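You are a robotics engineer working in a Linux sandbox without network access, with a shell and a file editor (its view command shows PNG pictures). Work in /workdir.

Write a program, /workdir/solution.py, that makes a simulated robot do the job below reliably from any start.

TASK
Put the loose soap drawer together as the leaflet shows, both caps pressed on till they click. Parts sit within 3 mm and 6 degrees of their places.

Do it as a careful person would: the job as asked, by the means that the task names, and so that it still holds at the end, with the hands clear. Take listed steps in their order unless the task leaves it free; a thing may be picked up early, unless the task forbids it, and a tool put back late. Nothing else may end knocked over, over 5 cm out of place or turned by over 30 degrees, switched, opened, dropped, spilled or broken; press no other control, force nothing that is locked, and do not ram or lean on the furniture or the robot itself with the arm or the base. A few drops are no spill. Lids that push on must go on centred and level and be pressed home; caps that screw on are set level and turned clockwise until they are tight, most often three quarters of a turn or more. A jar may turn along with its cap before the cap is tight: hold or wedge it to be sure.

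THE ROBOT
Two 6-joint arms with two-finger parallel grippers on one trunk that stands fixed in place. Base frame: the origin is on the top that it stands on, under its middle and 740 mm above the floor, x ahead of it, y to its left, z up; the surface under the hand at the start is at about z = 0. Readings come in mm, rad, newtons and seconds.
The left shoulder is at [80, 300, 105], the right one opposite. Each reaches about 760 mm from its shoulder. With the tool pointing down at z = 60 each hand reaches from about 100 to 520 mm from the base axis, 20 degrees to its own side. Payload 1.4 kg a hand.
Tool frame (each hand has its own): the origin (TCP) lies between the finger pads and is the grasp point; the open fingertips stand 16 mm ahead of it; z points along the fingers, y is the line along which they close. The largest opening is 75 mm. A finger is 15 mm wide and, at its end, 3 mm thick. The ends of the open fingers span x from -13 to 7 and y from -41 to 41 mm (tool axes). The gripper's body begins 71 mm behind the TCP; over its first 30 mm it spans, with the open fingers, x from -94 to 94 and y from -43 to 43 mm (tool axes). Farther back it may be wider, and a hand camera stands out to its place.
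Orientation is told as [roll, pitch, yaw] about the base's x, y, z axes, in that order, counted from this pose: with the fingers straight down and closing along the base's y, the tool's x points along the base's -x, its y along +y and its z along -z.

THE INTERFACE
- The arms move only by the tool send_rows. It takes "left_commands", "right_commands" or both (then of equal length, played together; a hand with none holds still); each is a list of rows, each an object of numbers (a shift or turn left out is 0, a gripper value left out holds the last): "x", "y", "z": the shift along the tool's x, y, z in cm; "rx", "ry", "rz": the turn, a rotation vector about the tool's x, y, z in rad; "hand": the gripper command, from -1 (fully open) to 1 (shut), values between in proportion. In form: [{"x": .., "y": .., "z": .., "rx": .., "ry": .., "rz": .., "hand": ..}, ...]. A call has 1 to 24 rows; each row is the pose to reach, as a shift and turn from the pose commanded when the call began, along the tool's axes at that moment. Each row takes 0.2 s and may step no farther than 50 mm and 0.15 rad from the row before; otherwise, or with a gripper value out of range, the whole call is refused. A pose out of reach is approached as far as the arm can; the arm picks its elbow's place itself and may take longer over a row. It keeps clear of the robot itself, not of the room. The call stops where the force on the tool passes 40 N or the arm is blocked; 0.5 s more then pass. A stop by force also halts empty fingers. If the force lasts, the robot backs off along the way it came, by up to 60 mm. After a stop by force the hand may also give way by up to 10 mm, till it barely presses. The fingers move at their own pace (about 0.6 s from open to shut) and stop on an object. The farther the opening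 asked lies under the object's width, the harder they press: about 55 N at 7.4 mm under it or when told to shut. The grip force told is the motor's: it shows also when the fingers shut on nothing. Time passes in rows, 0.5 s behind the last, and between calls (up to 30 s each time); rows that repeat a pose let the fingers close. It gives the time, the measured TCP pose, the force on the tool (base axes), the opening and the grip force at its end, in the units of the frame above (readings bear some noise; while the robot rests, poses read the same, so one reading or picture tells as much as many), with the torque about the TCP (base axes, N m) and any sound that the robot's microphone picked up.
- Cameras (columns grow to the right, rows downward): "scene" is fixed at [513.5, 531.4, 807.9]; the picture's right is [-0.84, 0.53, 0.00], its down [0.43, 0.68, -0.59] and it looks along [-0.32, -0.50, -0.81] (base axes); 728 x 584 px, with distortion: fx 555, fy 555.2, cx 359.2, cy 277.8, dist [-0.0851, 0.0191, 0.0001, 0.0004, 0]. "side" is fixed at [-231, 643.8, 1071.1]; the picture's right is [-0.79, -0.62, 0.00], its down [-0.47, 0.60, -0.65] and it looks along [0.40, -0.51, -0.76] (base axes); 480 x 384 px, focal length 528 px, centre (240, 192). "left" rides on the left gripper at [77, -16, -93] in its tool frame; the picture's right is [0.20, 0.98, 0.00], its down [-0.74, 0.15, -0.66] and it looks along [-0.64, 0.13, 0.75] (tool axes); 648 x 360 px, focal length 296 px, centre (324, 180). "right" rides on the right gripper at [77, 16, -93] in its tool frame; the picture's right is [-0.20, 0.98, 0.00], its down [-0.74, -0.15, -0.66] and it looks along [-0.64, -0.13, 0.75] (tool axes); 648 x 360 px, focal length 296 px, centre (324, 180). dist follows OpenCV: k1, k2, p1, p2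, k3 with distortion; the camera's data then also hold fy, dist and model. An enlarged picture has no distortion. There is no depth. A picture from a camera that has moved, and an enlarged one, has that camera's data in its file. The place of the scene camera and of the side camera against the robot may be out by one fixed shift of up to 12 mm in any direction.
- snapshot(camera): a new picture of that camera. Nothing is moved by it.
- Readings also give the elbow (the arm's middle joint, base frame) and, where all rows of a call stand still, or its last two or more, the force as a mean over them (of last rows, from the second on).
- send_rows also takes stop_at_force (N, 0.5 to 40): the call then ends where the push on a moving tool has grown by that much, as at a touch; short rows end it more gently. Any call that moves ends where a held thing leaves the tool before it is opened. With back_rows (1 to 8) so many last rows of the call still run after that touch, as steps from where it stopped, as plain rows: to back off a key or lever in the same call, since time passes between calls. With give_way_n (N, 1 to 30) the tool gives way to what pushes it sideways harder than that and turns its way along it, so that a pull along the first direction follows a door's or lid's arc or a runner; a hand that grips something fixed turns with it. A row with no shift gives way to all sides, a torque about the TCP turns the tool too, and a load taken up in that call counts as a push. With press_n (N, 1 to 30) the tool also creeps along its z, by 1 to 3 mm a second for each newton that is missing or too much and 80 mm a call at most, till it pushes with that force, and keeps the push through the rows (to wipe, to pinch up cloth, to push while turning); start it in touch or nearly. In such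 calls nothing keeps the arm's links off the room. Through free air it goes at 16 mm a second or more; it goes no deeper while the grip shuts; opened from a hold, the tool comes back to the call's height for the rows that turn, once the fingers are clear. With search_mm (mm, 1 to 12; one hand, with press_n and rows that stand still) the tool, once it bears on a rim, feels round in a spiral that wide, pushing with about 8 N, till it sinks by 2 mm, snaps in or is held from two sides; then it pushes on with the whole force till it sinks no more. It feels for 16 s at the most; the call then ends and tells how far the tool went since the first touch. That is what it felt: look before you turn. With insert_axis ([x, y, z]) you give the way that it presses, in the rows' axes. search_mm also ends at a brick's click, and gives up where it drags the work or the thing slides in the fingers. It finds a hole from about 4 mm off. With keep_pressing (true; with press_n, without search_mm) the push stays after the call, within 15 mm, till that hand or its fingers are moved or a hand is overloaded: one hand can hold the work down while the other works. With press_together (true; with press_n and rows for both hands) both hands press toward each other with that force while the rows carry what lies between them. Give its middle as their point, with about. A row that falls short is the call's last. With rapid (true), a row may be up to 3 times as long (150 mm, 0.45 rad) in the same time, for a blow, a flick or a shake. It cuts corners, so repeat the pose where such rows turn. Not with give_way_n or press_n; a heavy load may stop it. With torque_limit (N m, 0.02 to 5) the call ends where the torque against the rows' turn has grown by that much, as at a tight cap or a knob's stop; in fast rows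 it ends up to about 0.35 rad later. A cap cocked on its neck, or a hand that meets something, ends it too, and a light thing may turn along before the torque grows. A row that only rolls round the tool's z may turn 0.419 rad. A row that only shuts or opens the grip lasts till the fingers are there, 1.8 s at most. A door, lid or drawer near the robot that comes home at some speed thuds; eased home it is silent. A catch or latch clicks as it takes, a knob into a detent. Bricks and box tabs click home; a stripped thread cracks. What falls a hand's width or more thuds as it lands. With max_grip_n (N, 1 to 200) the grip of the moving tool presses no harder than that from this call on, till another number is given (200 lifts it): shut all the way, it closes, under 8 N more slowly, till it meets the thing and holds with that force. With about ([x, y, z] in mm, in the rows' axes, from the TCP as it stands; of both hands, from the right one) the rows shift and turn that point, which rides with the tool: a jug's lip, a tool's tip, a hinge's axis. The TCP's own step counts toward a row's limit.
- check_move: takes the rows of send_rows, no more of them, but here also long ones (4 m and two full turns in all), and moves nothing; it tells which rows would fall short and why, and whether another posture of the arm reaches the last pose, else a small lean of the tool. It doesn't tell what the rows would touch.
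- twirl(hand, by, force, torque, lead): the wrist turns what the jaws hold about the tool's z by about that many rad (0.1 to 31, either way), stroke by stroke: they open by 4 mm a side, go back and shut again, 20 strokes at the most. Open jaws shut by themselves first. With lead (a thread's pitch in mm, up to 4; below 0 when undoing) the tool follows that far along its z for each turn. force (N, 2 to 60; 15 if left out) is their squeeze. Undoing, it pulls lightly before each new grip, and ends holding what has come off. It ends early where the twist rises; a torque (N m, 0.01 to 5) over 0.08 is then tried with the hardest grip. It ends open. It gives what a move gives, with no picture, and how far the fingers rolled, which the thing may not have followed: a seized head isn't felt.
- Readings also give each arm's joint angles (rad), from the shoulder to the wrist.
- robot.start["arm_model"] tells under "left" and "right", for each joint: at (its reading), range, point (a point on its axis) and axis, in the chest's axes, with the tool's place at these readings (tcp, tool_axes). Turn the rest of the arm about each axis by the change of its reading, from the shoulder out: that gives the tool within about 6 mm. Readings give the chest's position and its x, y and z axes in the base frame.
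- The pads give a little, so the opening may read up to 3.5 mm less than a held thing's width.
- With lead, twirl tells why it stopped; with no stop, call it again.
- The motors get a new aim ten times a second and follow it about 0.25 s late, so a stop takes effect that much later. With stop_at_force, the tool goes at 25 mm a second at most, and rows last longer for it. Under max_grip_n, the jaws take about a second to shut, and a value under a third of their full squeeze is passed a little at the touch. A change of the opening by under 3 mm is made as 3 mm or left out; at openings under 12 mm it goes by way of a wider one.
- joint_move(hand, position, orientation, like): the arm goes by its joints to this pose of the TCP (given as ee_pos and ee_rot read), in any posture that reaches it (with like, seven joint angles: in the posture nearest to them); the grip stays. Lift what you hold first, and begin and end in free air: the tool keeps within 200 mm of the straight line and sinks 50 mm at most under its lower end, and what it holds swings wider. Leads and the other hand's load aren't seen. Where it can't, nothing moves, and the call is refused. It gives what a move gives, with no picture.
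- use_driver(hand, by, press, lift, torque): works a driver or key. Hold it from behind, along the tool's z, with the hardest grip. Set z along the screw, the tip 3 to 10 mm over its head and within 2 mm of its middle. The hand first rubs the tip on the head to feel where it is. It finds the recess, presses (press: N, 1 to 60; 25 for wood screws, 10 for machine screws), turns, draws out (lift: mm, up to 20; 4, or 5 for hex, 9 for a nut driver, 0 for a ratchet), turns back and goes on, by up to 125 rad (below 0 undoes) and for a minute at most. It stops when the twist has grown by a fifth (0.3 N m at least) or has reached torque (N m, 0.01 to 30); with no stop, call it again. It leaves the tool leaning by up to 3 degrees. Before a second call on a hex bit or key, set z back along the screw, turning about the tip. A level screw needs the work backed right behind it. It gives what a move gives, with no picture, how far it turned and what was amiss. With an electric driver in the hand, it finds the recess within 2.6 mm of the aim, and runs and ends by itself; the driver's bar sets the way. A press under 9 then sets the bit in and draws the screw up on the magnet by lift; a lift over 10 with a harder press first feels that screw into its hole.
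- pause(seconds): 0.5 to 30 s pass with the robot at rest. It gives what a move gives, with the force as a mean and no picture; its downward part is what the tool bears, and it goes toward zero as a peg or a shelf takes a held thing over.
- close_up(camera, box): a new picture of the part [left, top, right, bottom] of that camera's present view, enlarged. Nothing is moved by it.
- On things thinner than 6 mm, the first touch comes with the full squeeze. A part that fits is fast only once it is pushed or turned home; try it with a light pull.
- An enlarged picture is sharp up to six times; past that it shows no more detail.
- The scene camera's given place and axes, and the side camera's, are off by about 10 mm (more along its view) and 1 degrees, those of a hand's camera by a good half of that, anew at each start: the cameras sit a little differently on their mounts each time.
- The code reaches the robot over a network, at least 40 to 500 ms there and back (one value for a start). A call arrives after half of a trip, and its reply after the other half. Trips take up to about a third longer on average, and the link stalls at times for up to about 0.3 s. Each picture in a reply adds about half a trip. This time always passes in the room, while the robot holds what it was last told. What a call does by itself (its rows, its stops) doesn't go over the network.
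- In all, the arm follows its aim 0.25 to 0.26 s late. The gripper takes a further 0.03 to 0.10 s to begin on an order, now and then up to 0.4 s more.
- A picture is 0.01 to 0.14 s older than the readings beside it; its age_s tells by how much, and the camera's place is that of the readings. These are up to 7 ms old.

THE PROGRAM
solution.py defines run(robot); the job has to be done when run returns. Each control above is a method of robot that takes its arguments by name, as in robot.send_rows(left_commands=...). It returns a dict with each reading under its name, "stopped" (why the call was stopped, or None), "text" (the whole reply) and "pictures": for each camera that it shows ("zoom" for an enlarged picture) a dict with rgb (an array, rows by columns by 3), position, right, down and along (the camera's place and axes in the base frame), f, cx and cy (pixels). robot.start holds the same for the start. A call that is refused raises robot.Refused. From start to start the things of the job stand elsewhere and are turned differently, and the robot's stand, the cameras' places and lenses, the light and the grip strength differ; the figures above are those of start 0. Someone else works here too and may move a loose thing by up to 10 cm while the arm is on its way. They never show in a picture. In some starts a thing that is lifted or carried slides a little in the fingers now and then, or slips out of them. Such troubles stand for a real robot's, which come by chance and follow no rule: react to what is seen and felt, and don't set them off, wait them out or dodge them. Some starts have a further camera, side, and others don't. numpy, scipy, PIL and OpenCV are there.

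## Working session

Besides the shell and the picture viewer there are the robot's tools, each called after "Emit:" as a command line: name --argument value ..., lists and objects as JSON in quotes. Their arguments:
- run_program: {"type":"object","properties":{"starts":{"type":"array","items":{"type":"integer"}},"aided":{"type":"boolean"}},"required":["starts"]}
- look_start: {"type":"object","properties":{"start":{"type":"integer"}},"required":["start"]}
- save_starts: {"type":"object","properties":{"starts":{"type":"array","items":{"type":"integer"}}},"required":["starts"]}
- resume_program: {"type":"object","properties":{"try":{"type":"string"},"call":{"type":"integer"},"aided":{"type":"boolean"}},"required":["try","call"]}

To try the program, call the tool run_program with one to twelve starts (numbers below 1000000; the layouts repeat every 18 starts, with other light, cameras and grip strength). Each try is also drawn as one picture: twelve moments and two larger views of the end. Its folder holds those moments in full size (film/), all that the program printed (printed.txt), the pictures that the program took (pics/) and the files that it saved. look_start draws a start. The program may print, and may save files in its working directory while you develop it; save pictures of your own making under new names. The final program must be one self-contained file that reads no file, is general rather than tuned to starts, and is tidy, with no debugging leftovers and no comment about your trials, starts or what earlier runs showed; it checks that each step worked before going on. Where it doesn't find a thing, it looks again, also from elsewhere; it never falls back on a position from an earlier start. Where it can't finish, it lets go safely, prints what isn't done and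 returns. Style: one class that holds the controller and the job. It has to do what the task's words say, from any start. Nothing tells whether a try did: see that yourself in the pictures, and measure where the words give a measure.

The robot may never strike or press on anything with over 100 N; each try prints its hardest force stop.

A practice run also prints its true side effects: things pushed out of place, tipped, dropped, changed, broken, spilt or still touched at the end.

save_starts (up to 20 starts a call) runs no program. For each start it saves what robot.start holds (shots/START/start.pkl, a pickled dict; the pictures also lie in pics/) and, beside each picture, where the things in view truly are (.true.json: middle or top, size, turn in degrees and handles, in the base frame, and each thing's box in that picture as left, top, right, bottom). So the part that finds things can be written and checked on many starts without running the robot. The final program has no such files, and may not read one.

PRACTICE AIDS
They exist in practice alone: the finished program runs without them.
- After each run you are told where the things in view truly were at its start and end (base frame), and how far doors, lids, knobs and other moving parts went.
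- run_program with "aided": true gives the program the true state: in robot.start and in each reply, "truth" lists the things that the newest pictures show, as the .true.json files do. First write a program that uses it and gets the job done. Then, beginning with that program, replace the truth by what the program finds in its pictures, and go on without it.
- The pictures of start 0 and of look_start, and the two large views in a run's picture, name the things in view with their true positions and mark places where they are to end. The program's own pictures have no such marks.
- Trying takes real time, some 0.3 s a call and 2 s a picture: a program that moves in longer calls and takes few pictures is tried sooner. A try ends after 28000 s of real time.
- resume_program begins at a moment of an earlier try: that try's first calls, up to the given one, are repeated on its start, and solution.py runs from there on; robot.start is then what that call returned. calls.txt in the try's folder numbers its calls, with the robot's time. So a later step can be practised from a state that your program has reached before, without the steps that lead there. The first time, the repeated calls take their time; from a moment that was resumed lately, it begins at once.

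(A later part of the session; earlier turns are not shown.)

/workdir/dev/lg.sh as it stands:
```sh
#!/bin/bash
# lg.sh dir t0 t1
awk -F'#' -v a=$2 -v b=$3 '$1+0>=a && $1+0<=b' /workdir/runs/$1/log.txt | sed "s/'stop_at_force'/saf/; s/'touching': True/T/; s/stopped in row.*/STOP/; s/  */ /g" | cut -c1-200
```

Emit:
run_program --starts '[231,232,233,219,218,220,221,222]'

```text
start 231: the program ran to its end; ended at 784 s after 461 calls; force stops 0; side effects: none; picture: runs/025_start231/film.png
truly, at the start (base frame, mm): long divider middle [425.0, 186.0, 21.0], turned 71.0 degrees; short divider middle [441.0, 326.0, 40.0], turned -97.0 degrees; liquid gate middle [361.0, 336.0, 40.0], turned -97.0 degrees; softener cup middle [357.0, -107.0, 39.0], turned -18.0 degrees; prewash sieve middle [227.0, -229.0, 38.0], turned -4.0 degrees; level float middle [259.0, 315.0, 23.0], turned 53.0 degrees; drawer front panel middle [427.0, -146.0, 47.0], turned -97.0 degrees; siphon cap middle [276.0, -111.0, 21.0], turned 140.0 degrees; release catch middle [326.0, -211.0, 22.0], turned -30.0 degrees; soap drawer middle [361.0, 84.0, 42.0], turned -97.0 degrees; soap drawer parts board middle [351.0, 85.0, 12.0], turned -97.0 degrees; small yellow t-shirt middle [346.0, 577.0, 30.0], its own corners (two of the hem, then the upper outer ends) [[290.0, 567.0, 1.0], [310.0, 628.0, 1.0], [339.0, 674.0, 1.0], [388.0, 554.0, 1.0]], the middle of its top edge [340.0, 629.0, 33.0], 21% lying open; soap drawer leaflet middle [621.0, 59.0, 133.0], turned -96.0 degrees
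truly, at the end (base frame, mm): long divider middle [360.0, 72.0, 44.0], turned -97.0 degrees; short divider middle [334.0, 44.0, 44.0], turned 83.0 degrees; liquid gate middle [415.0, 108.0, 44.0], turned 83.0 degrees; softener cup middle [394.0, 35.0, 43.0], turned -96.0 degrees; prewash sieve middle [300.0, 48.0, 42.0], turned -97.0 degrees; level float middle [335.0, 119.0, 27.0], turned 42.0 degrees; drawer front panel middle [263.0, 96.0, 49.0], turned -97.0 degrees; siphon cap middle [419.0, 32.0, 49.0], turned 22.0 degrees; release catch middle [439.0, 107.0, 60.0], turned -2.0 degrees; hand towel middle [37.0, -469.0, 433.0], its own corners [[-83.0, -458.0, 305.0], [152.0, -494.0, 307.0], [153.0, -471.0, 315.0], [-79.0, -447.0, 316.0]], 6% lying open; soap drawer middle [361.0, 84.0, 42.0], turned -97.0 degrees; soap drawer parts board middle [351.0, 85.0, 12.0], turned -97.0 degrees; small yellow t-shirt middle [346.0, 577.0, 30.0], its own corners (two of the hem, then the upper outer ends) [[290.0, 567.0, 1.0], [310.0, 628.0, 1.0], [339.0, 674.0, 1.0], [388.0, 554.0, 1.0]], the middle of its top edge [340.0, 629.0, 33.0], 21% lying open; soap drawer leaflet middle [621.0, 59.0, 133.0], turned -96.0 degrees
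543 the release catch is not as it seemed
784 The soap drawer is put together.
seated 9 cpu 107

start 232: the program ran to its end; ended at 775 s after 428 calls; force stops 0; side effects: none; picture: runs/025_start232/film.png
truly, at the start (base frame, mm): long divider middle [315.0, 217.0, 40.0], turned -80.0 degrees; short divider middle [355.0, 331.0, 40.0], turned -80.0 degrees; liquid gate middle [277.0, 317.0, 40.0], turned -80.0 degrees; softener cup middle [394.0, -64.0, 39.0], turned 78.0 degrees; prewash sieve middle [316.0, -241.0, 38.0], turned 118.0 degrees; level float middle [139.0, 191.0, 11.0], turned 0.0 degrees; drawer front panel middle [511.0, -221.0, 47.0], turned -169.0 degrees; siphon cap middle [281.0, -53.0, 22.0], turned 18.0 degrees; release catch middle [379.0, -185.0, 22.0], turned 158.0 degrees; soap drawer middle [351.0, 77.0, 42.0], turned -80.0 degrees; soap drawer parts board middle [341.0, 75.0, 12.0], turned -80.0 degrees; soap drawer leaflet middle [591.0, 113.0, 133.0], turned -79.0 degrees; small yellow t-shirt middle [190.0, 542.0, 30.0], its own corners (two of the hem, then the upper outer ends) [[140.0, 517.0, 1.0], [141.0, 581.0, 1.0], [155.0, 633.0, 1.0], [237.0, 533.0, 1.0]], the middle of its top edge [169.0, 591.0, 33.0], 21% lying open; shower head parts board middle [511.0, 395.0, -198.0], turned -80.0 degrees; hand towel middle [206.0, -548.0, 433.0], its own corners [[87.0, -572.0, 305.0], [324.0, -537.0, 307.0], [317.0, -515.0, 315.0], [89.0, -561.0, 316.0]], 6% lying open
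truly, at the end (base frame, mm): long divider middle [353.0, 65.0, 44.0], turned -80.0 degrees; short divider middle [336.0, 31.0, 44.0], turned -80.0 degrees; liquid gate middle [394.0, 116.0, 44.0], turned -80.0 degrees; softener cup middle [395.0, 39.0, 43.0], turned -80.0 degrees; prewash sieve middle [302.0, 22.0, 42.0], turned 100.0 degrees; level float middle [316.0, 103.0, 27.0], turned 27.0 degrees; drawer front panel middle [254.0, 59.0, 49.0], turned -80.0 degrees; siphon cap middle [420.0, 43.0, 49.0], turned 85.0 degrees; release catch middle [419.0, 121.0, 60.0], turned -137.0 degrees; hand towel middle [206.0, -548.0, 433.0], its own corners [[87.0, -572.0, 305.0], [324.0, -537.0, 307.0], [317.0, -515.0, 315.0], [89.0, -561.0, 316.0]], 6% lying open; soap drawer middle [351.0, 77.0, 42.0], turned -80.0 degrees; soap drawer parts board middle [341.0, 75.0, 12.0], turned -80.0 degrees; small yellow t-shirt middle [190.0, 542.0, 30.0], its own corners (two of the hem, then the upper outer ends) [[140.0, 517.0, 1.0], [141.0, 581.0, 1.0], [155.0, 633.0, 1.0], [237.0, 533.0, 1.0]], the middle of its top edge [169.0, 591.0, 33.0], 21% lying open; soap drawer leaflet middle [591.0, 113.0, 133.0], turned -79.0 degrees
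775 The soap drawer is put together.
seated 9 cpu 95

start 233: the program ran to its end; ended at 775 s after 437 calls; force stops 0; side effects: none; picture: runs/025_start233/film.png
truly, at the start (base frame, mm): long divider middle [405.0, 190.0, 40.0], turned -101.0 degrees; short divider middle [484.0, 281.0, 40.0], turned -101.0 degrees; liquid gate middle [406.0, 297.0, 40.0], turned -101.0 degrees; softener cup middle [319.0, -99.0, 39.0], turned -101.0 degrees; prewash sieve middle [244.0, -276.0, 35.0], turned 56.0 degrees; level float middle [350.0, 375.0, 23.0], turned -43.0 degrees; drawer front panel middle [434.0, -276.0, 47.0], turned 50.0 degrees; siphon cap middle [256.0, -148.0, 22.0], turned -41.0 degrees; release catch middle [323.0, -271.0, 22.0], turned 15.0 degrees; small yellow t-shirt middle [406.0, 538.0, 30.0], its own corners (two of the hem, then the upper outer ends) [[350.0, 532.0, 1.0], [374.0, 591.0, 1.0], [406.0, 635.0, 1.0], [447.0, 512.0, 1.0]], the middle of its top edge [404.0, 590.0, 33.0], 21% lying open; soap drawer middle [388.0, 45.0, 42.0], turned -101.0 degrees; soap drawer parts board middle [378.0, 47.0, 12.0], turned -101.0 degrees; soap drawer leaflet middle [662.0, 105.0, 133.0], turned -103.0 degrees
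truly, at the end (base frame, mm): long divider middle [385.0, 33.0, 44.0], turned -101.0 degrees; short divider middle [358.0, 8.0, 44.0], turned 79.0 degrees; liquid gate middle [442.0, 66.0, 44.0], turned 79.0 degrees; softener cup middle [416.0, -6.0, 43.0], turned -101.0 degrees; prewash sieve middle [324.0, 12.0, 42.0], turned -101.0 degrees; level float middle [364.0, 82.0, 27.0], turned 25.0 degrees; drawer front panel middle [291.0, 64.0, 49.0], turned -101.0 degrees; siphon cap middle [440.0, -11.0, 49.0], turned 66.0 degrees; release catch middle [468.0, 62.0, 60.0], turned 65.0 degrees; hand towel middle [28.0, -485.0, 433.0], its own corners [[-92.0, -465.0, 305.0], [141.0, -517.0, 307.0], [143.0, -494.0, 315.0], [-87.0, -455.0, 316.0]], 6% lying open; small yellow t-shirt middle [406.0, 538.0, 30.0], its own corners (two of the hem, then the upper outer ends) [[350.0, 532.0, 1.0], [374.0, 591.0, 1.0], [406.0, 635.0, 1.0], [447.0, 512.0, 1.0]], the middle of its top edge [404.0, 590.0, 33.0], 21% lying open; soap drawer middle [388.0, 45.0, 42.0], turned -101.0 degrees; soap drawer parts board middle [378.0, 47.0, 12.0], turned -101.0 degrees; soap drawer leaflet middle [662.0, 105.0, 133.0], turned -103.0 degrees
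775 The soap drawer is put together.
seated 9 cpu 92

start 219: the program ran to its end; ended at 1013 s after 573 calls; force stops 0; side effects: none; picture: runs/025_start219/film.png
truly, at the start (base frame, mm): long divider middle [332.0, 204.0, 40.0], turned -89.0 degrees; short divider middle [390.0, 310.0, 40.0], turned -89.0 degrees; liquid gate middle [310.0, 308.0, 40.0], turned -89.0 degrees; softener cup middle [309.0, -97.0, 39.0], turned -89.0 degrees; prewash sieve middle [292.0, -284.0, 35.0], turned -100.0 degrees; level float middle [143.0, 254.0, 11.0], turned -157.0 degrees; drawer front panel middle [444.0, -159.0, 47.0], turned -89.0 degrees; siphon cap middle [360.0, -161.0, 33.0], turned -89.0 degrees; release catch middle [260.0, -206.0, 22.0], turned 57.0 degrees; soap drawer middle [346.0, 59.0, 42.0], turned -89.0 degrees; soap drawer parts board middle [336.0, 59.0, 12.0], turned -89.0 degrees; soap drawer leaflet middle [599.0, 90.0, 133.0], turned -92.0 degrees; small yellow t-shirt middle [260.0, 544.0, 30.0], its own corners (two of the hem, then the upper outer ends) [[207.0, 527.0, 1.0], [218.0, 590.0, 1.0], [240.0, 639.0, 1.0], [305.0, 528.0, 1.0]], the middle of its top edge [247.0, 595.0, 33.0], 21% lying open
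truly, at the end (base frame, mm): long divider middle [346.0, 48.0, 44.0], turned -89.0 degrees; short divider middle [325.0, 17.0, 44.0], turned 91.0 degrees; liquid gate middle [395.0, 91.0, 44.0], turned 92.0 degrees; softener cup middle [385.0, 16.0, 43.0], turned -89.0 degrees; prewash sieve middle [289.0, 15.0, 42.0], turned 91.0 degrees; level float middle [314.0, 91.0, 27.0], turned 165.0 degrees; drawer front panel middle [247.0, 57.0, 49.0], turned -89.0 degrees; siphon cap middle [410.0, 16.0, 49.0], turned -42.0 degrees; release catch middle [420.0, 93.0, 60.0], turned -34.0 degrees; hand towel middle [104.0, -535.0, 433.0], its own corners [[-17.0, -541.0, 305.0], [222.0, -543.0, 307.0], [220.0, -520.0, 315.0], [-14.0, -530.0, 316.0]], 6% lying open; soap drawer middle [346.0, 59.0, 42.0], turned -89.0 degrees; small yellow t-shirt middle [260.0, 544.0, 30.0], its own corners (two of the hem, then the upper outer ends) [[207.0, 527.0, 1.0], [218.0, 590.0, 1.0], [240.0, 639.0, 1.0], [305.0, 528.0, 1.0]], the middle of its top edge [247.0, 595.0, 33.0], 21% lying open; soap drawer parts board middle [336.0, 59.0, 12.0], turned -89.0 degrees; soap drawer leaflet middle [599.0, 90.0, 133.0], turned -92.0 degrees
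94 the long divider has slipped from the left hand
194 the liquid gate has slipped from the left hand
489 the siphon cap has slipped from the right hand
682 the release catch has slipped from the left hand
1012 The soap drawer is put together.
seated 9 cpu 130

start 218: the program ran to its end; ended at 787 s after 451 calls; force stops 0; side effects: none; picture: runs/025_start218/film.png
truly, at the start (base frame, mm): long divider middle [350.0, 124.0, 40.0], turned -97.0 degrees; short divider middle [423.0, 221.0, 40.0], turned -97.0 degrees; liquid gate middle [343.0, 230.0, 40.0], turned -97.0 degrees; softener cup middle [309.0, -181.0, 39.0], turned -42.0 degrees; prewash sieve middle [217.0, -314.0, 38.0], turned -161.0 degrees; level float middle [228.0, 126.0, 23.0], turned -23.0 degrees; drawer front panel middle [421.0, -273.0, 47.0], turned 82.0 degrees; siphon cap middle [393.0, -167.0, 22.0], turned -27.0 degrees; release catch middle [278.0, -363.0, 10.0], turned 59.0 degrees; small yellow t-shirt middle [328.0, 471.0, 30.0], its own corners (two of the hem, then the upper outer ends) [[273.0, 462.0, 1.0], [293.0, 522.0, 1.0], [322.0, 568.0, 1.0], [370.0, 448.0, 1.0]], the middle of its top edge [323.0, 523.0, 33.0], 21% lying open; soap drawer middle [342.0, -21.0, 42.0], turned -97.0 degrees; soap drawer parts board middle [332.0, -20.0, 12.0], turned -97.0 degrees; soap drawer leaflet middle [588.0, -33.0, 133.0], turned -96.0 degrees
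truly, at the end (base frame, mm): long divider middle [341.0, -33.0, 44.0], turned -97.0 degrees; short divider middle [315.0, -62.0, 44.0], turned -97.0 degrees; liquid gate middle [396.0, 4.0, 44.0], turned -97.0 degrees; softener cup middle [375.0, -71.0, 43.0], turned -97.0 degrees; prewash sieve middle [281.0, -58.0, 42.0], turned -97.0 degrees; level float middle [316.0, 14.0, 27.0], turned -41.0 degrees; drawer front panel middle [245.0, -9.0, 49.0], turned -97.0 degrees; siphon cap middle [400.0, -75.0, 49.0], turned -39.0 degrees; release catch middle [421.0, 1.0, 60.0], turned 141.0 degrees; small yellow t-shirt middle [328.0, 471.0, 30.0], its own corners (two of the hem, then the upper outer ends) [[273.0, 462.0, 1.0], [293.0, 522.0, 1.0], [322.0, 568.0, 1.0], [370.0, 448.0, 1.0]], the middle of its top edge [323.0, 523.0, 33.0], 21% lying open; soap drawer middle [342.0, -21.0, 42.0], turned -97.0 degrees; soap drawer parts board middle [332.0, -20.0, 12.0], turned -97.0 degrees; hand towel middle [18.0, -574.0, 433.0], its own corners [[-103.0, -562.0, 305.0], [133.0, -599.0, 307.0], [134.0, -576.0, 315.0], [-98.0, -552.0, 316.0]], 6% lying open; soap drawer leaflet middle [588.0, -33.0, 133.0], turned -96.0 degrees
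644 the front panel has slipped from the right hand
662 the front panel has moved
786 The soap drawer is put together.
seated 9 cpu 102

start 220: the program ran to its end; ended at 720 s after 398 calls; force stops 0; side effects: none; picture: runs/025_start220/film.png
truly, at the start (base frame, mm): long divider middle [295.0, 140.0, 40.0], turned -83.0 degrees; short divider middle [341.0, 252.0, 40.0], turned -83.0 degrees; liquid gate middle [261.0, 242.0, 40.0], turned -83.0 degrees; softener cup middle [268.0, -182.0, 39.0], turned 6.0 degrees; prewash sieve middle [309.0, -318.0, 38.0], turned 1.0 degrees; level float middle [116.0, 173.0, 11.0], turned 62.0 degrees; drawer front panel middle [445.0, -208.0, 47.0], turned -83.0 degrees; siphon cap middle [362.0, -219.0, 33.0], turned -83.0 degrees; release catch middle [395.0, -274.0, 22.0], turned 53.0 degrees; small yellow t-shirt middle [186.0, 471.0, 30.0], its own corners (two of the hem, then the upper outer ends) [[135.0, 448.0, 1.0], [139.0, 512.0, 1.0], [156.0, 563.0, 1.0], [233.0, 459.0, 1.0]], the middle of its top edge [168.0, 520.0, 33.0], 21% lying open; soap drawer middle [324.0, -2.0, 42.0], turned -83.0 degrees; soap drawer parts board middle [314.0, -3.0, 12.0], turned -83.0 degrees; soap drawer leaflet middle [585.0, -21.0, 133.0], turned -84.0 degrees
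truly, at the end (base frame, mm): long divider middle [325.0, -14.0, 44.0], turned -83.0 degrees; short divider middle [307.0, -47.0, 44.0], turned -83.0 degrees; liquid gate middle [369.0, 35.0, 44.0], turned -83.0 degrees; softener cup middle [367.0, -41.0, 43.0], turned -84.0 degrees; prewash sieve middle [273.0, -53.0, 42.0], turned 98.0 degrees; level float middle [290.0, 26.0, 27.0], turned 99.0 degrees; drawer front panel middle [226.0, -15.0, 49.0], turned -83.0 degrees; siphon cap middle [392.0, -38.0, 49.0], turned -68.0 degrees; release catch middle [394.0, 39.0, 60.0], turned 65.0 degrees; small yellow t-shirt middle [186.0, 471.0, 30.0], its own corners (two of the hem, then the upper outer ends) [[135.0, 448.0, 1.0], [139.0, 512.0, 1.0], [156.0, 563.0, 1.0], [233.0, 459.0, 1.0]], the middle of its top edge [168.0, 520.0, 33.0], 21% lying open; hand towel middle [148.0, -619.0, 433.0], its own corners [[29.0, -637.0, 305.0], [266.0, -614.0, 307.0], [261.0, -591.0, 315.0], [31.0, -626.0, 316.0]], 6% lying open; soap drawer middle [324.0, -2.0, 42.0], turned -83.0 degrees; soap drawer parts board middle [314.0, -3.0, 12.0], turned -83.0 degrees; soap drawer leaflet middle [585.0, -21.0, 133.0], turned -84.0 degrees
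720 The soap drawer is put together.
seated 9 cpu 90

start 221: the program ran to its end; ended at 2877 s after 1755 calls; force stops 1, the hardest at 40 N; side effects: none; picture: runs/025_start221/film.png
truly, at the start (base frame, mm): long divider middle [342.0, 150.0, 40.0], turned -80.0 degrees; short divider middle [383.0, 264.0, 40.0], turned -80.0 degrees; liquid gate middle [304.0, 250.0, 40.0], turned -80.0 degrees; softener cup middle [381.0, -170.0, 39.0], turned -158.0 degrees; prewash sieve middle [387.0, -303.0, 38.0], turned 154.0 degrees; level float middle [207.0, 298.0, 23.0], turned -160.0 degrees; drawer front panel middle [508.0, -191.0, 47.0], turned -80.0 degrees; siphon cap middle [451.0, -143.0, 22.0], turned -24.0 degrees; release catch middle [454.0, -218.0, 22.0], turned -94.0 degrees; small yellow t-shirt middle [219.0, 475.0, 30.0], its own corners (two of the hem, then the upper outer ends) [[168.0, 450.0, 1.0], [170.0, 514.0, 1.0], [184.0, 566.0, 1.0], [266.0, 466.0, 1.0]], the middle of its top edge [198.0, 524.0, 33.0], 21% lying open; soap drawer middle [377.0, 9.0, 42.0], turned -80.0 degrees; soap drawer parts board middle [368.0, 7.0, 12.0], turned -80.0 degrees; soap drawer leaflet middle [635.0, 34.0, 133.0], turned -79.0 degrees
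truly, at the end (base frame, mm): long divider middle [381.0, -6.0, 50.0], turned -77.0 degrees; short divider middle [366.0, -41.0, 52.0], turned -77.0 degrees; liquid gate middle [420.0, 47.0, 46.0], turned -77.0 degrees; softener cup middle [424.0, -27.0, 51.0], turned -79.0 degrees; prewash sieve middle [332.0, -46.0, 50.0], turned -77.0 degrees; level float middle [343.0, 29.0, 30.0], turned -176.0 degrees; drawer front panel middle [273.0, -12.0, 49.0], turned -83.0 degrees; siphon cap middle [449.0, -22.0, 57.0], turned -20.0 degrees; release catch middle [445.0, 54.0, 63.0], turned -106.0 degrees; small yellow t-shirt middle [219.0, 475.0, 30.0], its own corners (two of the hem, then the upper outer ends) [[168.0, 450.0, 1.0], [170.0, 514.0, 1.0], [184.0, 566.0, 1.0], [266.0, 466.0, 1.0]], the middle of its top edge [198.0, 524.0, 33.0], 21% lying open; hand towel middle [230.0, -615.0, 433.0], its own corners [[111.0, -639.0, 305.0], [348.0, -605.0, 307.0], [342.0, -583.0, 315.0], [113.0, -628.0, 316.0]], 6% lying open; soap drawer middle [379.0, 5.0, 47.0], turned -77.0 degrees; soap drawer parts board middle [369.0, 7.0, 12.0], turned -80.0 degrees
473 the release catch is not as it seemed
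644 the left arm was stopped on its way: stopped in row 20 (left hand): th
700 the front panel has slipped from the right hand
724 the front panel cannot be taken where it lies
791 the left arm cannot reach
985 the front panel has moved
1104 the front panel is not seen where it should be
1140 the front panel has moved
seated 8 cpu 408

start 222: the program ran to its end; ended at 817 s after 480 calls; force stops 0; side effects: none; picture: runs/025_start222/film.png
truly, at the start (base frame, mm): long divider middle [341.0, 167.0, 40.0], turned -82.0 degrees; short divider middle [385.0, 279.0, 40.0], turned -82.0 degrees; liquid gate middle [305.0, 268.0, 40.0], turned -82.0 degrees; softener cup middle [355.0, -135.0, 39.0], turned -82.0 degrees; prewash sieve middle [420.0, -281.0, 38.0], turned 7.0 degrees; level float middle [184.0, 137.0, 11.0], turned -78.0 degrees; drawer front panel middle [496.0, -179.0, 47.0], turned -82.0 degrees; siphon cap middle [429.0, -184.0, 22.0], turned -41.0 degrees; release catch middle [366.0, -328.0, 9.0], turned -168.0 degrees; small yellow t-shirt middle [226.0, 495.0, 30.0], its own corners (two of the hem, then the upper outer ends) [[175.0, 471.0, 1.0], [178.0, 535.0, 1.0], [194.0, 587.0, 1.0], [273.0, 484.0, 1.0]], the middle of its top edge [207.0, 544.0, 33.0], 21% lying open; soap drawer middle [372.0, 25.0, 42.0], turned -82.0 degrees; soap drawer parts board middle [362.0, 23.0, 12.0], turned -82.0 degrees; soap drawer leaflet middle [620.0, 52.0, 133.0], turned -85.0 degrees; shower head body middle [536.0, 337.0, -169.0], turned -82.0 degrees; shower head parts board middle [543.0, 338.0, -198.0], turned -82.0 degrees; spray plate middle [610.0, 191.0, -194.0], turned -82.0 degrees
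truly, at the end (base frame, mm): long divider middle [374.0, 13.0, 44.0], turned -82.0 degrees; short divider middle [357.0, -20.0, 44.0], turned -82.0 degrees; liquid gate middle [417.0, 62.0, 44.0], turned -82.0 degrees; softener cup middle [417.0, -15.0, 43.0], turned -82.0 degrees; prewash sieve middle [322.0, -28.0, 42.0], turned 98.0 degrees; level float middle [338.0, 52.0, 27.0], turned -120.0 degrees; drawer front panel middle [274.0, 11.0, 49.0], turned -82.0 degrees; siphon cap middle [442.0, -11.0, 49.0], turned -97.0 degrees; release catch middle [442.0, 67.0, 60.0], turned 140.0 degrees; small yellow t-shirt middle [226.0, 495.0, 30.0], its own corners (two of the hem, then the upper outer ends) [[175.0, 471.0, 1.0], [178.0, 535.0, 1.0], [194.0, 587.0, 1.0], [273.0, 484.0, 1.0]], the middle of its top edge [207.0, 544.0, 33.0], 21% lying open; hand towel middle [207.0, -595.0, 433.0], its own corners [[88.0, -616.0, 305.0], [325.0, -588.0, 307.0], [319.0, -566.0, 315.0], [89.0, -604.0, 316.0]], 6% lying open; soap drawer middle [372.0, 25.0, 42.0], turned -82.0 degrees; soap drawer parts board middle [362.0, 23.0, 12.0], turned -82.0 degrees
540 the left hand has met something on its way to the release catch
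818 The soap drawer is put together.
seated 9 cpu 122
```

```bash
cd /workdir; cp -r src dev/src_025; dev/lg.sh 025_start221 440 480 | grep -v glide; dev/lg.sh 025_start221 590 800
```

```text
 452.4#265 let_go
 455.9#270 m38 ri sc si 0.84/242 moved 1.4 [-58.4 -44.1 3.8][ 0. -0.1 0.2] [0.85, 0.68, 0.82]
 455.9#270 misfit prewash sieve [-0.2 1.3 0.2]
 455.9#270 SITS prewash sieve [-58.4 -44.1 3.9][ 0. -0. 0.2]
 460.8#272 glance r 0.91/339 [ 0.2 -0.4 0.2]
 466.8#275 glance r 0.94/104 [-0.5 -0.5 0.6]
 466.8#276 i39 release catch 0.46/184 lead 19
 472.6#278 glance r 0.87/171 [0.1 0.1 0.3]
 472.6#279 i40 release catch 0.37/51 lead 4
 472.6#279 forget release catch
 472.6#279 SETBACK the release catch is not as it seemed
 472.6#279 get_clear
 592.5#342 glide l [1.5 0.4 1.5] [0.3 0. 0. ] F [ 0.4 -0.6 0.7] {saf: 10} 
 592.5#343 m51 le 0.95/108 moved 0.2 [-117.1 314.1 0.2][ 0.6 0.1 164.9] [0.96]
 592.5#344 TEXT ['stops so far: 1, the hardest at 40 N']
 594.1#344 glide l [0.8 0.2 0.9] [ 0.1 -0.1 -0.1] F [0. 0. 1.2] 
 594.1#345 TEXT ['stops so far: 1, the hardest at 40 N']
 596.0#345 glide l [0.5 0.3 0.6] [-0.1 0.1 0. ] F [-0.6 -0.5 -0.4] {saf: 10} 
 596.0#346 TEXT ['stops so far: 1, the hardest at 40 N']
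 597.4#346 got 22.8
 597.4#347 TEXT ['stops so far: 1, the hardest at 40 N']
 599.4#347 glide l [2.5 0.3 0.7] [-0.2 -0. 0.4] F [-0.3 0.3 -1.4] [-119.5 313.9 17.5][ 0.6 -0.4 164.4] {'pace': 5, saf: 25} 
 599.4#347 way level float left insert 0.4 0.0
 599.4#347 insert
 599.4#348 TEXT ['stops so far: 1, the hardest at 40 N']
 603.9#349 TEXT ['stops so far: 1, the hardest at 40 N']
 607.5#350 glance l 0.79/802 [-1.4 -0.7 0.4]
 607.5#351 TEXT ['stops so far: 1, the hardest at 40 N']
 614.0#352 TEXT ['stops so far: 1, the hardest at 40 N']
 615.0#353 glance r 0.83/560 [-0.3 -0.4 0.3]
 615.0#355 m52 le ri 0.92/129 moved 1.1 [-30.9 31.9 61.9][ 0.7 -0.4 150.3] [0.75, 0.9]
 615.0#356 TEXT ['stops so far: 1, the hardest at 40 N']
 617.6#356 glide l [-0.5 -0.2 1.4] [-0.1 -0.1 -0.1] F [ 0.5 -1.2 0.2] [-29.5 32.1 55.6][ 0.2 -0.2 150.1] {saf: 10} 
 617.6#358 m53 le ri 0.93/133 moved 0.9 [-29.6 31.8 54.8][ -0.2 -0.4 150.1] [0.74, 0.88]
 617.6#358 lower
 617.6#359 TEXT ['stops so far: 1, the hardest at 40 N']
 620.6#359 glide l [-0.1 0.9 -0.6] [0.2 0. 0.2] F [ 0.7 -0.4 0.3] [-30.1 31.1 45.6][ -0.1 0.3 149.8] {T, saf: 8} 
 620.6#360 TEXT ['stops so far: 1, the hardest at 40 N']
 624.0#360 glide l [ 0.2 0.3 -1.2] [ 0.2 -0.1 0. ] F [-0.2 0.1 -0.3] [-30.3 31.7 5.2][ 0.1 0.3 150. ] {T, saf: 8} 
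 624.0#360 let_go
 624.0#361 TEXT ['stops so far: 1, the hardest at 40 N']
 625.4#362 TEXT ['stops so far: 1, the hardest at 40 N']
 627.6#362 glide l [ 0.2 -0. 1.8] [-0.2 -0.4 0.1] F [ 0.2 -0.1 -0.7] 
 627.6#364 m54 le sc 0.81/163 moved 0.6 [-29.4 31.7 4. ][ -0. -0.2 150. ] [0.78, 0.66]
 627.6#364 misfit level float [0. 0.6 0.1]
 627.6#364 SITS level float [-29.4 31.7 4. ][0. 0. 0.]
 627.6#365 TEXT ['stops so far: 1, the hardest at 40 N']
 632.2#366 glance r 0.85/412 [-0.2 1.5 -0.1]
 632.2#368 TEXT ['stops so far: 1, the hardest at 40 N']
 638.0#369 glance r 1.02/71 [-0.1 -0.4 0.2]
 638.0#370 i55 front panel 0.96/199 lead 3
 638.0#371 TEXT ['stops so far: 1, the hardest at 40 N']
 644.2#371 travel left the left arm was stopped on its way: STOP
 644.2#371 SETBACK the left arm was stopped on its way: STOP
 644.2#371 get_clear
 644.2#372 TEXT ['stops so far: 1, the hardest at 40 N']
 646.6#373 glance r 1.01/73 [-0.6 0.4 -0.2]
 646.6#375 TEXT ['stops so far: 1, the hardest at 40 N']
 652.5#376 glance r 0.57/470 [ 1.2 0.8 -0.3]
 652.5#377 i56 front panel 0.96/204 lead 9
 652.5#378 TEXT ['stops so far: 1, the hardest at 40 N']
 658.5#379 glance r 0.70/148 [-0. 1.1 -0.3]
 658.5#380 i57 front panel 0.94/322 lead 10
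 658.5#381 TEXT ['stops so far: 1, the hardest at 40 N']
 663.4#382 glance r 0.69/166 [ 0.1 -0.9 -0.1]
 663.4#383 i58 front panel 0.94/440 lead 11
 663.4#384 TEXT ['stops so far: 1, the hardest at 40 N']
 669.3#385 glance l 0.72/303 [ 0.1 0.3 -1. ]
 669.3#386 i59 front panel 0.85/654 lead 36
 669.3#386 inspected front panel [ 98.3 -220.2 -0. ][-0.3 -1.3 -0.3] 0.85 36.0
 669.3#386 way front panel right insert 2.3 3.0
 669.3#386 take right front panel [-6. -2. 69.] [ 0. 0.17 -0.98] 16.8 
 669.3#387 TEXT ['stops so far: 1, the hardest at 40 N']
 677.6#388 TEXT ['stops so far: 1, the hardest at 40 N']
 679.0#389 TEXT ['stops so far: 1, the hardest at 40 N']
 684.0#390 glance r 0.68/390 [ 0.1 -1.9 -4.8]
 684.0#391 m60 ri ri 0.91/307 moved 6.1 [ 97.3 -220.9 -0.7][-3.3 -0.4 -0.7] [0.8, 0.8]
 684.0#392 TEXT ['stops so far: 1, the hardest at 40 N']
 687.7#392 glide r [0.5 0.7 0.5] [ 0. 0. -0.2] F [-3.4 -1.1 -1.1] {saf: 10} 
 687.7#393 m61 ri 0.78/134 moved 2.2 [ 96.7 -220.7 -1.2][-3.6 -1.5 -0.8] [0.77]
 687.7#394 TEXT ['stops so far: 1, the hardest at 40 N']
 689.4#394 glide r [-0.9 0.9 2.3] [-0.2 0. -0.3] F [ 2.3 1.1 -0.2] 
 689.4#395 TEXT ['stops so far: 1, the hardest at 40 N']
 690.8#395 glide r [1.1 0.2 0.7] [ 0.1 -0.3 -0.1] F [-1. -1.7 -0.3] 
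 690.8#396 TEXT ['stops so far: 1, the hardest at 40 N']
 692.6#396 glide r [-0.3 1.1 1.1] [-0. -0.1 -0.1] F [ 2.8 -0.3 1. ] {saf: 10} 
 692.6#397 TEXT ['stops so far: 1, the hardest at 40 N']
 694.1#397 glide r [0.2 0.2 0.6] [ 0.2 -0. -0. ] F [1.7 1. 0.5] 
 694.1#398 TEXT ['stops so far: 1, the hardest at 40 N']
 695.5#398 got 16.8
 695.5#399 TEXT ['stops so far: 1, the hardest at 40 N']
 697.9#399 glide r [ 1. 0.3 -1. ] [0.1 0.2 0. ] F [-2. -0.8 -1. ] [ 95.4 -221. 27.9][-3.7 -1.5 -0.8] {'pace': 5, saf: 25} 
 697.9#399 way front panel right insert 2.3 3.0
 697.9#399 insert
 697.9#400 TEXT ['stops so far: 1, the hardest at 40 N']
 699.6#400 forget front panel
 699.6#400 travel right the front panel has slipped from the right hand [1. 0.32 1.31 1.29 0.11 0.71] [0.34 0.46 1. 1.45 0.11 1.39] ["right joints allow a turn about the tool's z of: [0.524, -0.524]",
 699.6#400 SETBACK the front panel has slipped from the right hand
 699.6#400 get_clear
 699.6#401 TEXT ['stops so far: 1, the hardest at 40 N']
 704.7#403 i62 front panel 0.75/157 lead 12
 704.7#404 TEXT ['stops so far: 1, the hardest at 40 N']
 709.5#405 glance r 0.52/178 [-0. 0. -0.]
 709.5#407 TEXT ['stops so far: 1, the hardest at 40 N']
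 714.9#408 glance r 0.99/146 [-0.8 0.6 -0.9]
 714.9#409 i63 front panel 0.70/379 lead 12
 714.9#410 TEXT ['stops so far: 1, the hardest at 40 N']
 722.2#411 TEXT ['stops so far: 1, the hardest at 40 N']
 724.0#412 glance r 0.60/318 [-1. -0.5 -6.2]
 724.0#413 i64 front panel 0.73/600 lead 71
 724.0#413 inspected front panel [ 184.5 -214.6 55.9][ 1.1 -150.4 1.3] 0.73 71.0
 724.0#413 work_free
 724.0#413 tight left 1 15 -52.0 [0. 0. 0.] 14.0
 724.0#413 tight right 1 15 -52.0 [0. 0. 0.] 14.0
 724.0#413 tight left 64 15 -52.0 [0. 0. 0.] 14.0
 724.0#413 tight right 64 15 -52.0 [-0. -0. 0.] 14.0
 724.0#413 SETBACK the front panel cannot be taken where it lies
 724.0#413 get_clear
 724.0#414 TEXT ['stops so far: 1, the hardest at 40 N']
 741.0#415 glance r 0.61/278 [-0.2 -1.1 -0.4]
 741.0#417 TEXT ['stops so far: 1, the hardest at 40 N']
 747.2#418 TEXT ['stops so far: 1, the hardest at 40 N']
 748.2#419 glance r 0.90/157 [0.2 0.4 0.4]
 748.2#420 i65 front panel 0.84/482 lead 68
 748.2#420 inspected front panel [ 185.4 -216.1 55.9][ 1.7 -149.5 0.5] 0.84 68.0
 748.2#420 work_free
 748.2#420 tight left 1 15 -0.9 [0. 0. 0.] 70.0
 748.2#420 tight right 1 15 1.2 [0. 0. 0.] 70.0
 748.2#420 take right front panel [ 3. -27. 35.] [-0.98 0.17 0. ] 70.0 ('TIGHT', array([ 2., -36., 32.]), array([-0.95, -0.01, 0.31]))
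 748.2#421 TEXT ['stops so far: 1, the hardest at 40 N']
 762.5#422 TEXT ['stops so far: 1, the hardest at 40 N']
 765.1#423 TEXT ['stops so far: 1, the hardest at 40 N']
 766.5#423 glide r [-0.6 0.9 -0.4] [-0. 0.2 0. ] F [-0.9 0.2 0.7] 
 766.5#424 glance r 0.87/156 [-0.7 1.4 -0. ]
 766.5#425 m66 ri ri 0.87/521 moved 1.3 [ 185.4 -215.3 55.4][ 2.3 -149.2 0.4] [0.87, 0.87]
 766.5#426 TEXT ['stops so far: 1, the hardest at 40 N']
 769.5#426 glide r [0.7 0.1 1. ] [ 0.2 -0. 0.1] F [-1.1 -0.4 -0.2] {saf: 10} 
 769.5#427 m67 ri 0.83/317 moved 0.9 [ 185.9 -215.1 55.5][ 1.9 -148.8 0.8] [0.84]
 769.5#428 TEXT ['stops so far: 1, the hardest at 40 N']
 771.2#428 glide r [-1.4 -0.3 -0.9] [-0.2 0.5 -0.1] F [-2.4 -0.2 0.6] 
 771.2#429 TEXT ['stops so far: 1, the hardest at 40 N']
 772.6#429 glide r [-0.5 0.4 -1.3] [0. 0.2 0.1] F [-0.3 0. -0.4] 
 772.6#430 TEXT ['stops so far: 1, the hardest at 40 N']
 774.4#430 glide r [-0.1 -0.7 -0.7] [-0.1 -0. -0.2] F [-1.1 0.5 1. ] {saf: 10} 
 774.4#431 TEXT ['stops so far: 1, the hardest at 40 N']
 775.8#431 got 69.6
 775.8#432 TEXT ['stops so far: 1, the hardest at 40 N']
 778.0#432 glide r [1.6 0.4 4.4] [ 0.1 -0.6 -0.1] F [-0.2 0.3 -0.2] [ 194.6 -214.8 69.7][ 1.7 -130. 1.3] {'pace': 5, saf: 25} 
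 778.0#432 way front panel right hand_over 4.3 
 778.0#432 hand_over
 778.0#433 TEXT ['stops so far: 1, the hardest at 40 N']
 783.3#433 take left front panel [-6. 28. 68.] [ 0. -0.34 -0.94] 16.8 
 783.3#434 TEXT ['stops so far: 1, the hardest at 40 N']
 789.0#435 TEXT ['stops so far: 1, the hardest at 40 N']
 791.0#437 m68 fr le 0.75/575 moved 11.4 [-23.2 13.8 165.8][ 20.8 -84.7 -59.1] [0.71, 0.8]
 791.0#437 SETBACK the left arm cannot reach
 791.0#437 get_clear
 791.0#437 way front panel right hand_over 4.2 
 791.0#437 hand_over
 791.0#438 TEXT ['stops so far: 1, the hardest at 40 N']
 797.4#439 TEXT ['stops so far: 1, the hardest at 40 N']
 799.4#440 TEXT ['stops so far: 1, the hardest at 40 N']
```

View /workdir/runs/025_start221/film.png

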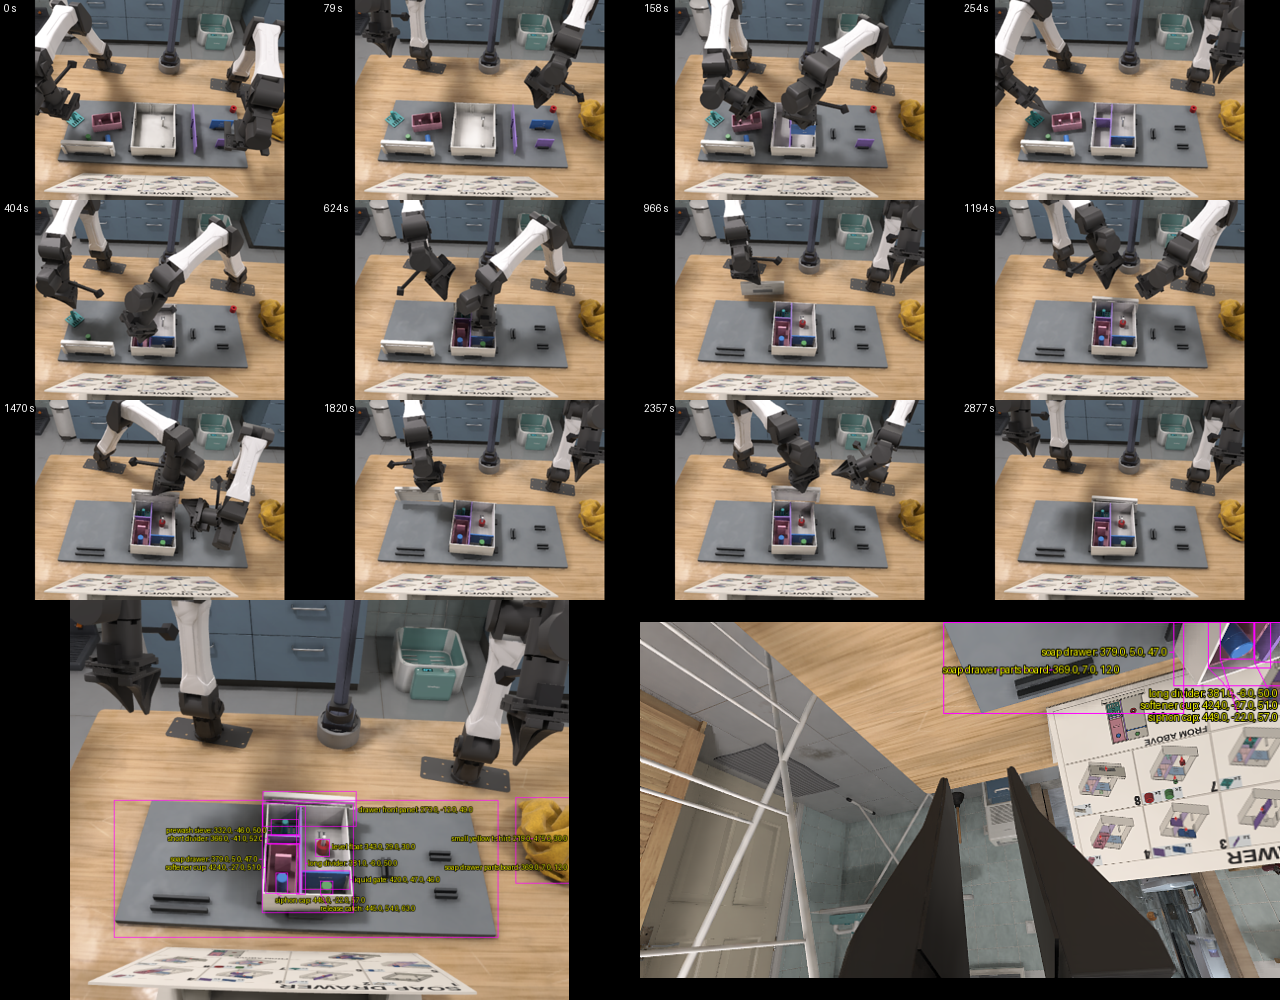

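```bash
cd /workdir && sed -i 's/| cut -c1-200/| grep -v "stops so far" | cut -c1-200/' dev/lg.sh; grep -n -m1 "stops so far" runs/025_start221/log.txt; grep -B14 -A4 -m1 "stops so far" runs/025_start221/log.txt | cut -c1-330; grep "#371" runs/025_start221/log.txt | cut -c1-1200; sed -n 364,373p runs/025_start221/calls.txt
```

```text
257: 564.0#327    TEXT ['stops so far: 1, the hardest at 40 N']
 548.1#318   m47 ri sc le  0.74/161 moved 1.5 [77.3 33.9 54.1][  0.1  -0.2 -30.2] [0.89, 0.72, 0.79]
 548.1#318   lower
 550.7#319    glide r [0.8 0.7 1.9] [ 0.6 -0.4  0.1] F [0.9 2.  0.4] [73.9 31.3 47.5][ -0.6   0.4 -30.1] {'stop_at_force': 8} 
 552.1#320    glide r [0.4 1.  2.2] [ 0.1 -0.3  0.2] F [ 1.5  2.8 -0.6] [74.3 31.  47.3][ -0.1   0.3 -30.2] {'stop_at_force': 8} 
 553.5#321    glide r [ 0.6 -1.1  0.4] [-0.1 -0.1  0.1] F [1.5 2.5 0.2] [74.5 33.2 49. ][  0.1   0.1 -30.1] {'stop_at_force': 8} 
 554.9#322    glide r [ 0.3 -0.2  0.7] [-0.  -0.   0.1] F [ 1.7  1.6 -1. ] [74.7 32.2 48.8][  0.    0.  -30.1] {'stop_at_force': 8} 
 556.9#323    glide r [ 0.3 -0.2  1.7] [ 0.1 -0.   0.2] F [2.4 2.4 1.2] [74.7 32.2 40.3][ -0.1   0.  -30.2] {'touching': True, 'stop_at_force': 8} 
 558.3#324    glide r [-0.8  0.1  1. ] [-0.1 -0.1  0.2] F [-0.2 -0.2 -0.1] [75.7 31.8 40.5][  0.1   0.1 -30.2] {'touching': True, 'stop_at_force': 8} 
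 558.3#324   push
 560.9#325    glide r [  0.6   0.5 -12.1] [-0.3  0.7 -0.1] F [-2.4 -0.2 14.3] [75.4 31.5 36. ][  0.5  -0.6 -30.1] {'pace': 2.5, 'touching': True, 'stop_at_force': 16} 
 560.9#325   push
 560.9#326     TEXT ['heard: snap']
 564.0#326    glide r [  1.4   1.  -16.9] [ 0.1  1.3 -0.4] F [-8.1 -1.7 25.8] [74.3 30.7 31. ][  0.6  -1.9 -29.7] {'pace': 2.5, 'touching': True, 'stop_at_force': 30} 
 564.0#326   let_go
 564.0#327    TEXT ['stops so far: 1, the hardest at 40 N']
 564.8#328     TEXT ['stops so far: 1, the hardest at 40 N']
 566.8#328    glide r [0.9 0.7 2.6] [-0.1  0.  -0.1] F [-1.4 -2.4 -0.8]   
 566.8#331   m48 le ri sc  0.79/202 moved 0.3 [75.1 32.  38.2][ -0.2   0.2 -30. ] [0.78, 0.86, 0.74]
 566.8#332   TEXT ['stops so far: 1, the hardest at 40 N']
 638.0#371   TEXT ['stops so far: 1, the hardest at 40 N']
 644.2#371   travel left the left arm was stopped on its way: stopped in row 20 (left hand): the held thing left the tool; the commanded pose is now the measured one [-0.69  0.5   1.14  0.94 -0.17 -1.42] [-0.69  0.5   1.17  0.99 -0.14 -1.08] ["left joints allow a turn about the tool's z of: [0.873, -3.142]", 'stops so far: 1, the hardest at 40 N', 'stopped in row 20 (left hand): the held thing left the tool; the commanded pose is now the measured one']
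 644.2#371 SETBACK the left arm was stopped on its way: stopped in row 20 (left hand): the held thing left the tool; the commanded pose is now the measured one
 644.2#371 get_clear
364 627.9 s close_up
365 632.2 s send_rows
366 632.4 s close_up
367 632.8 s close_up
368 638.0 s send_rows
369 638.1 s close_up
370 638.3 s close_up
371 644.2 s send_rows
372 646.6 s send_rows
373 646.7 s close_up
```

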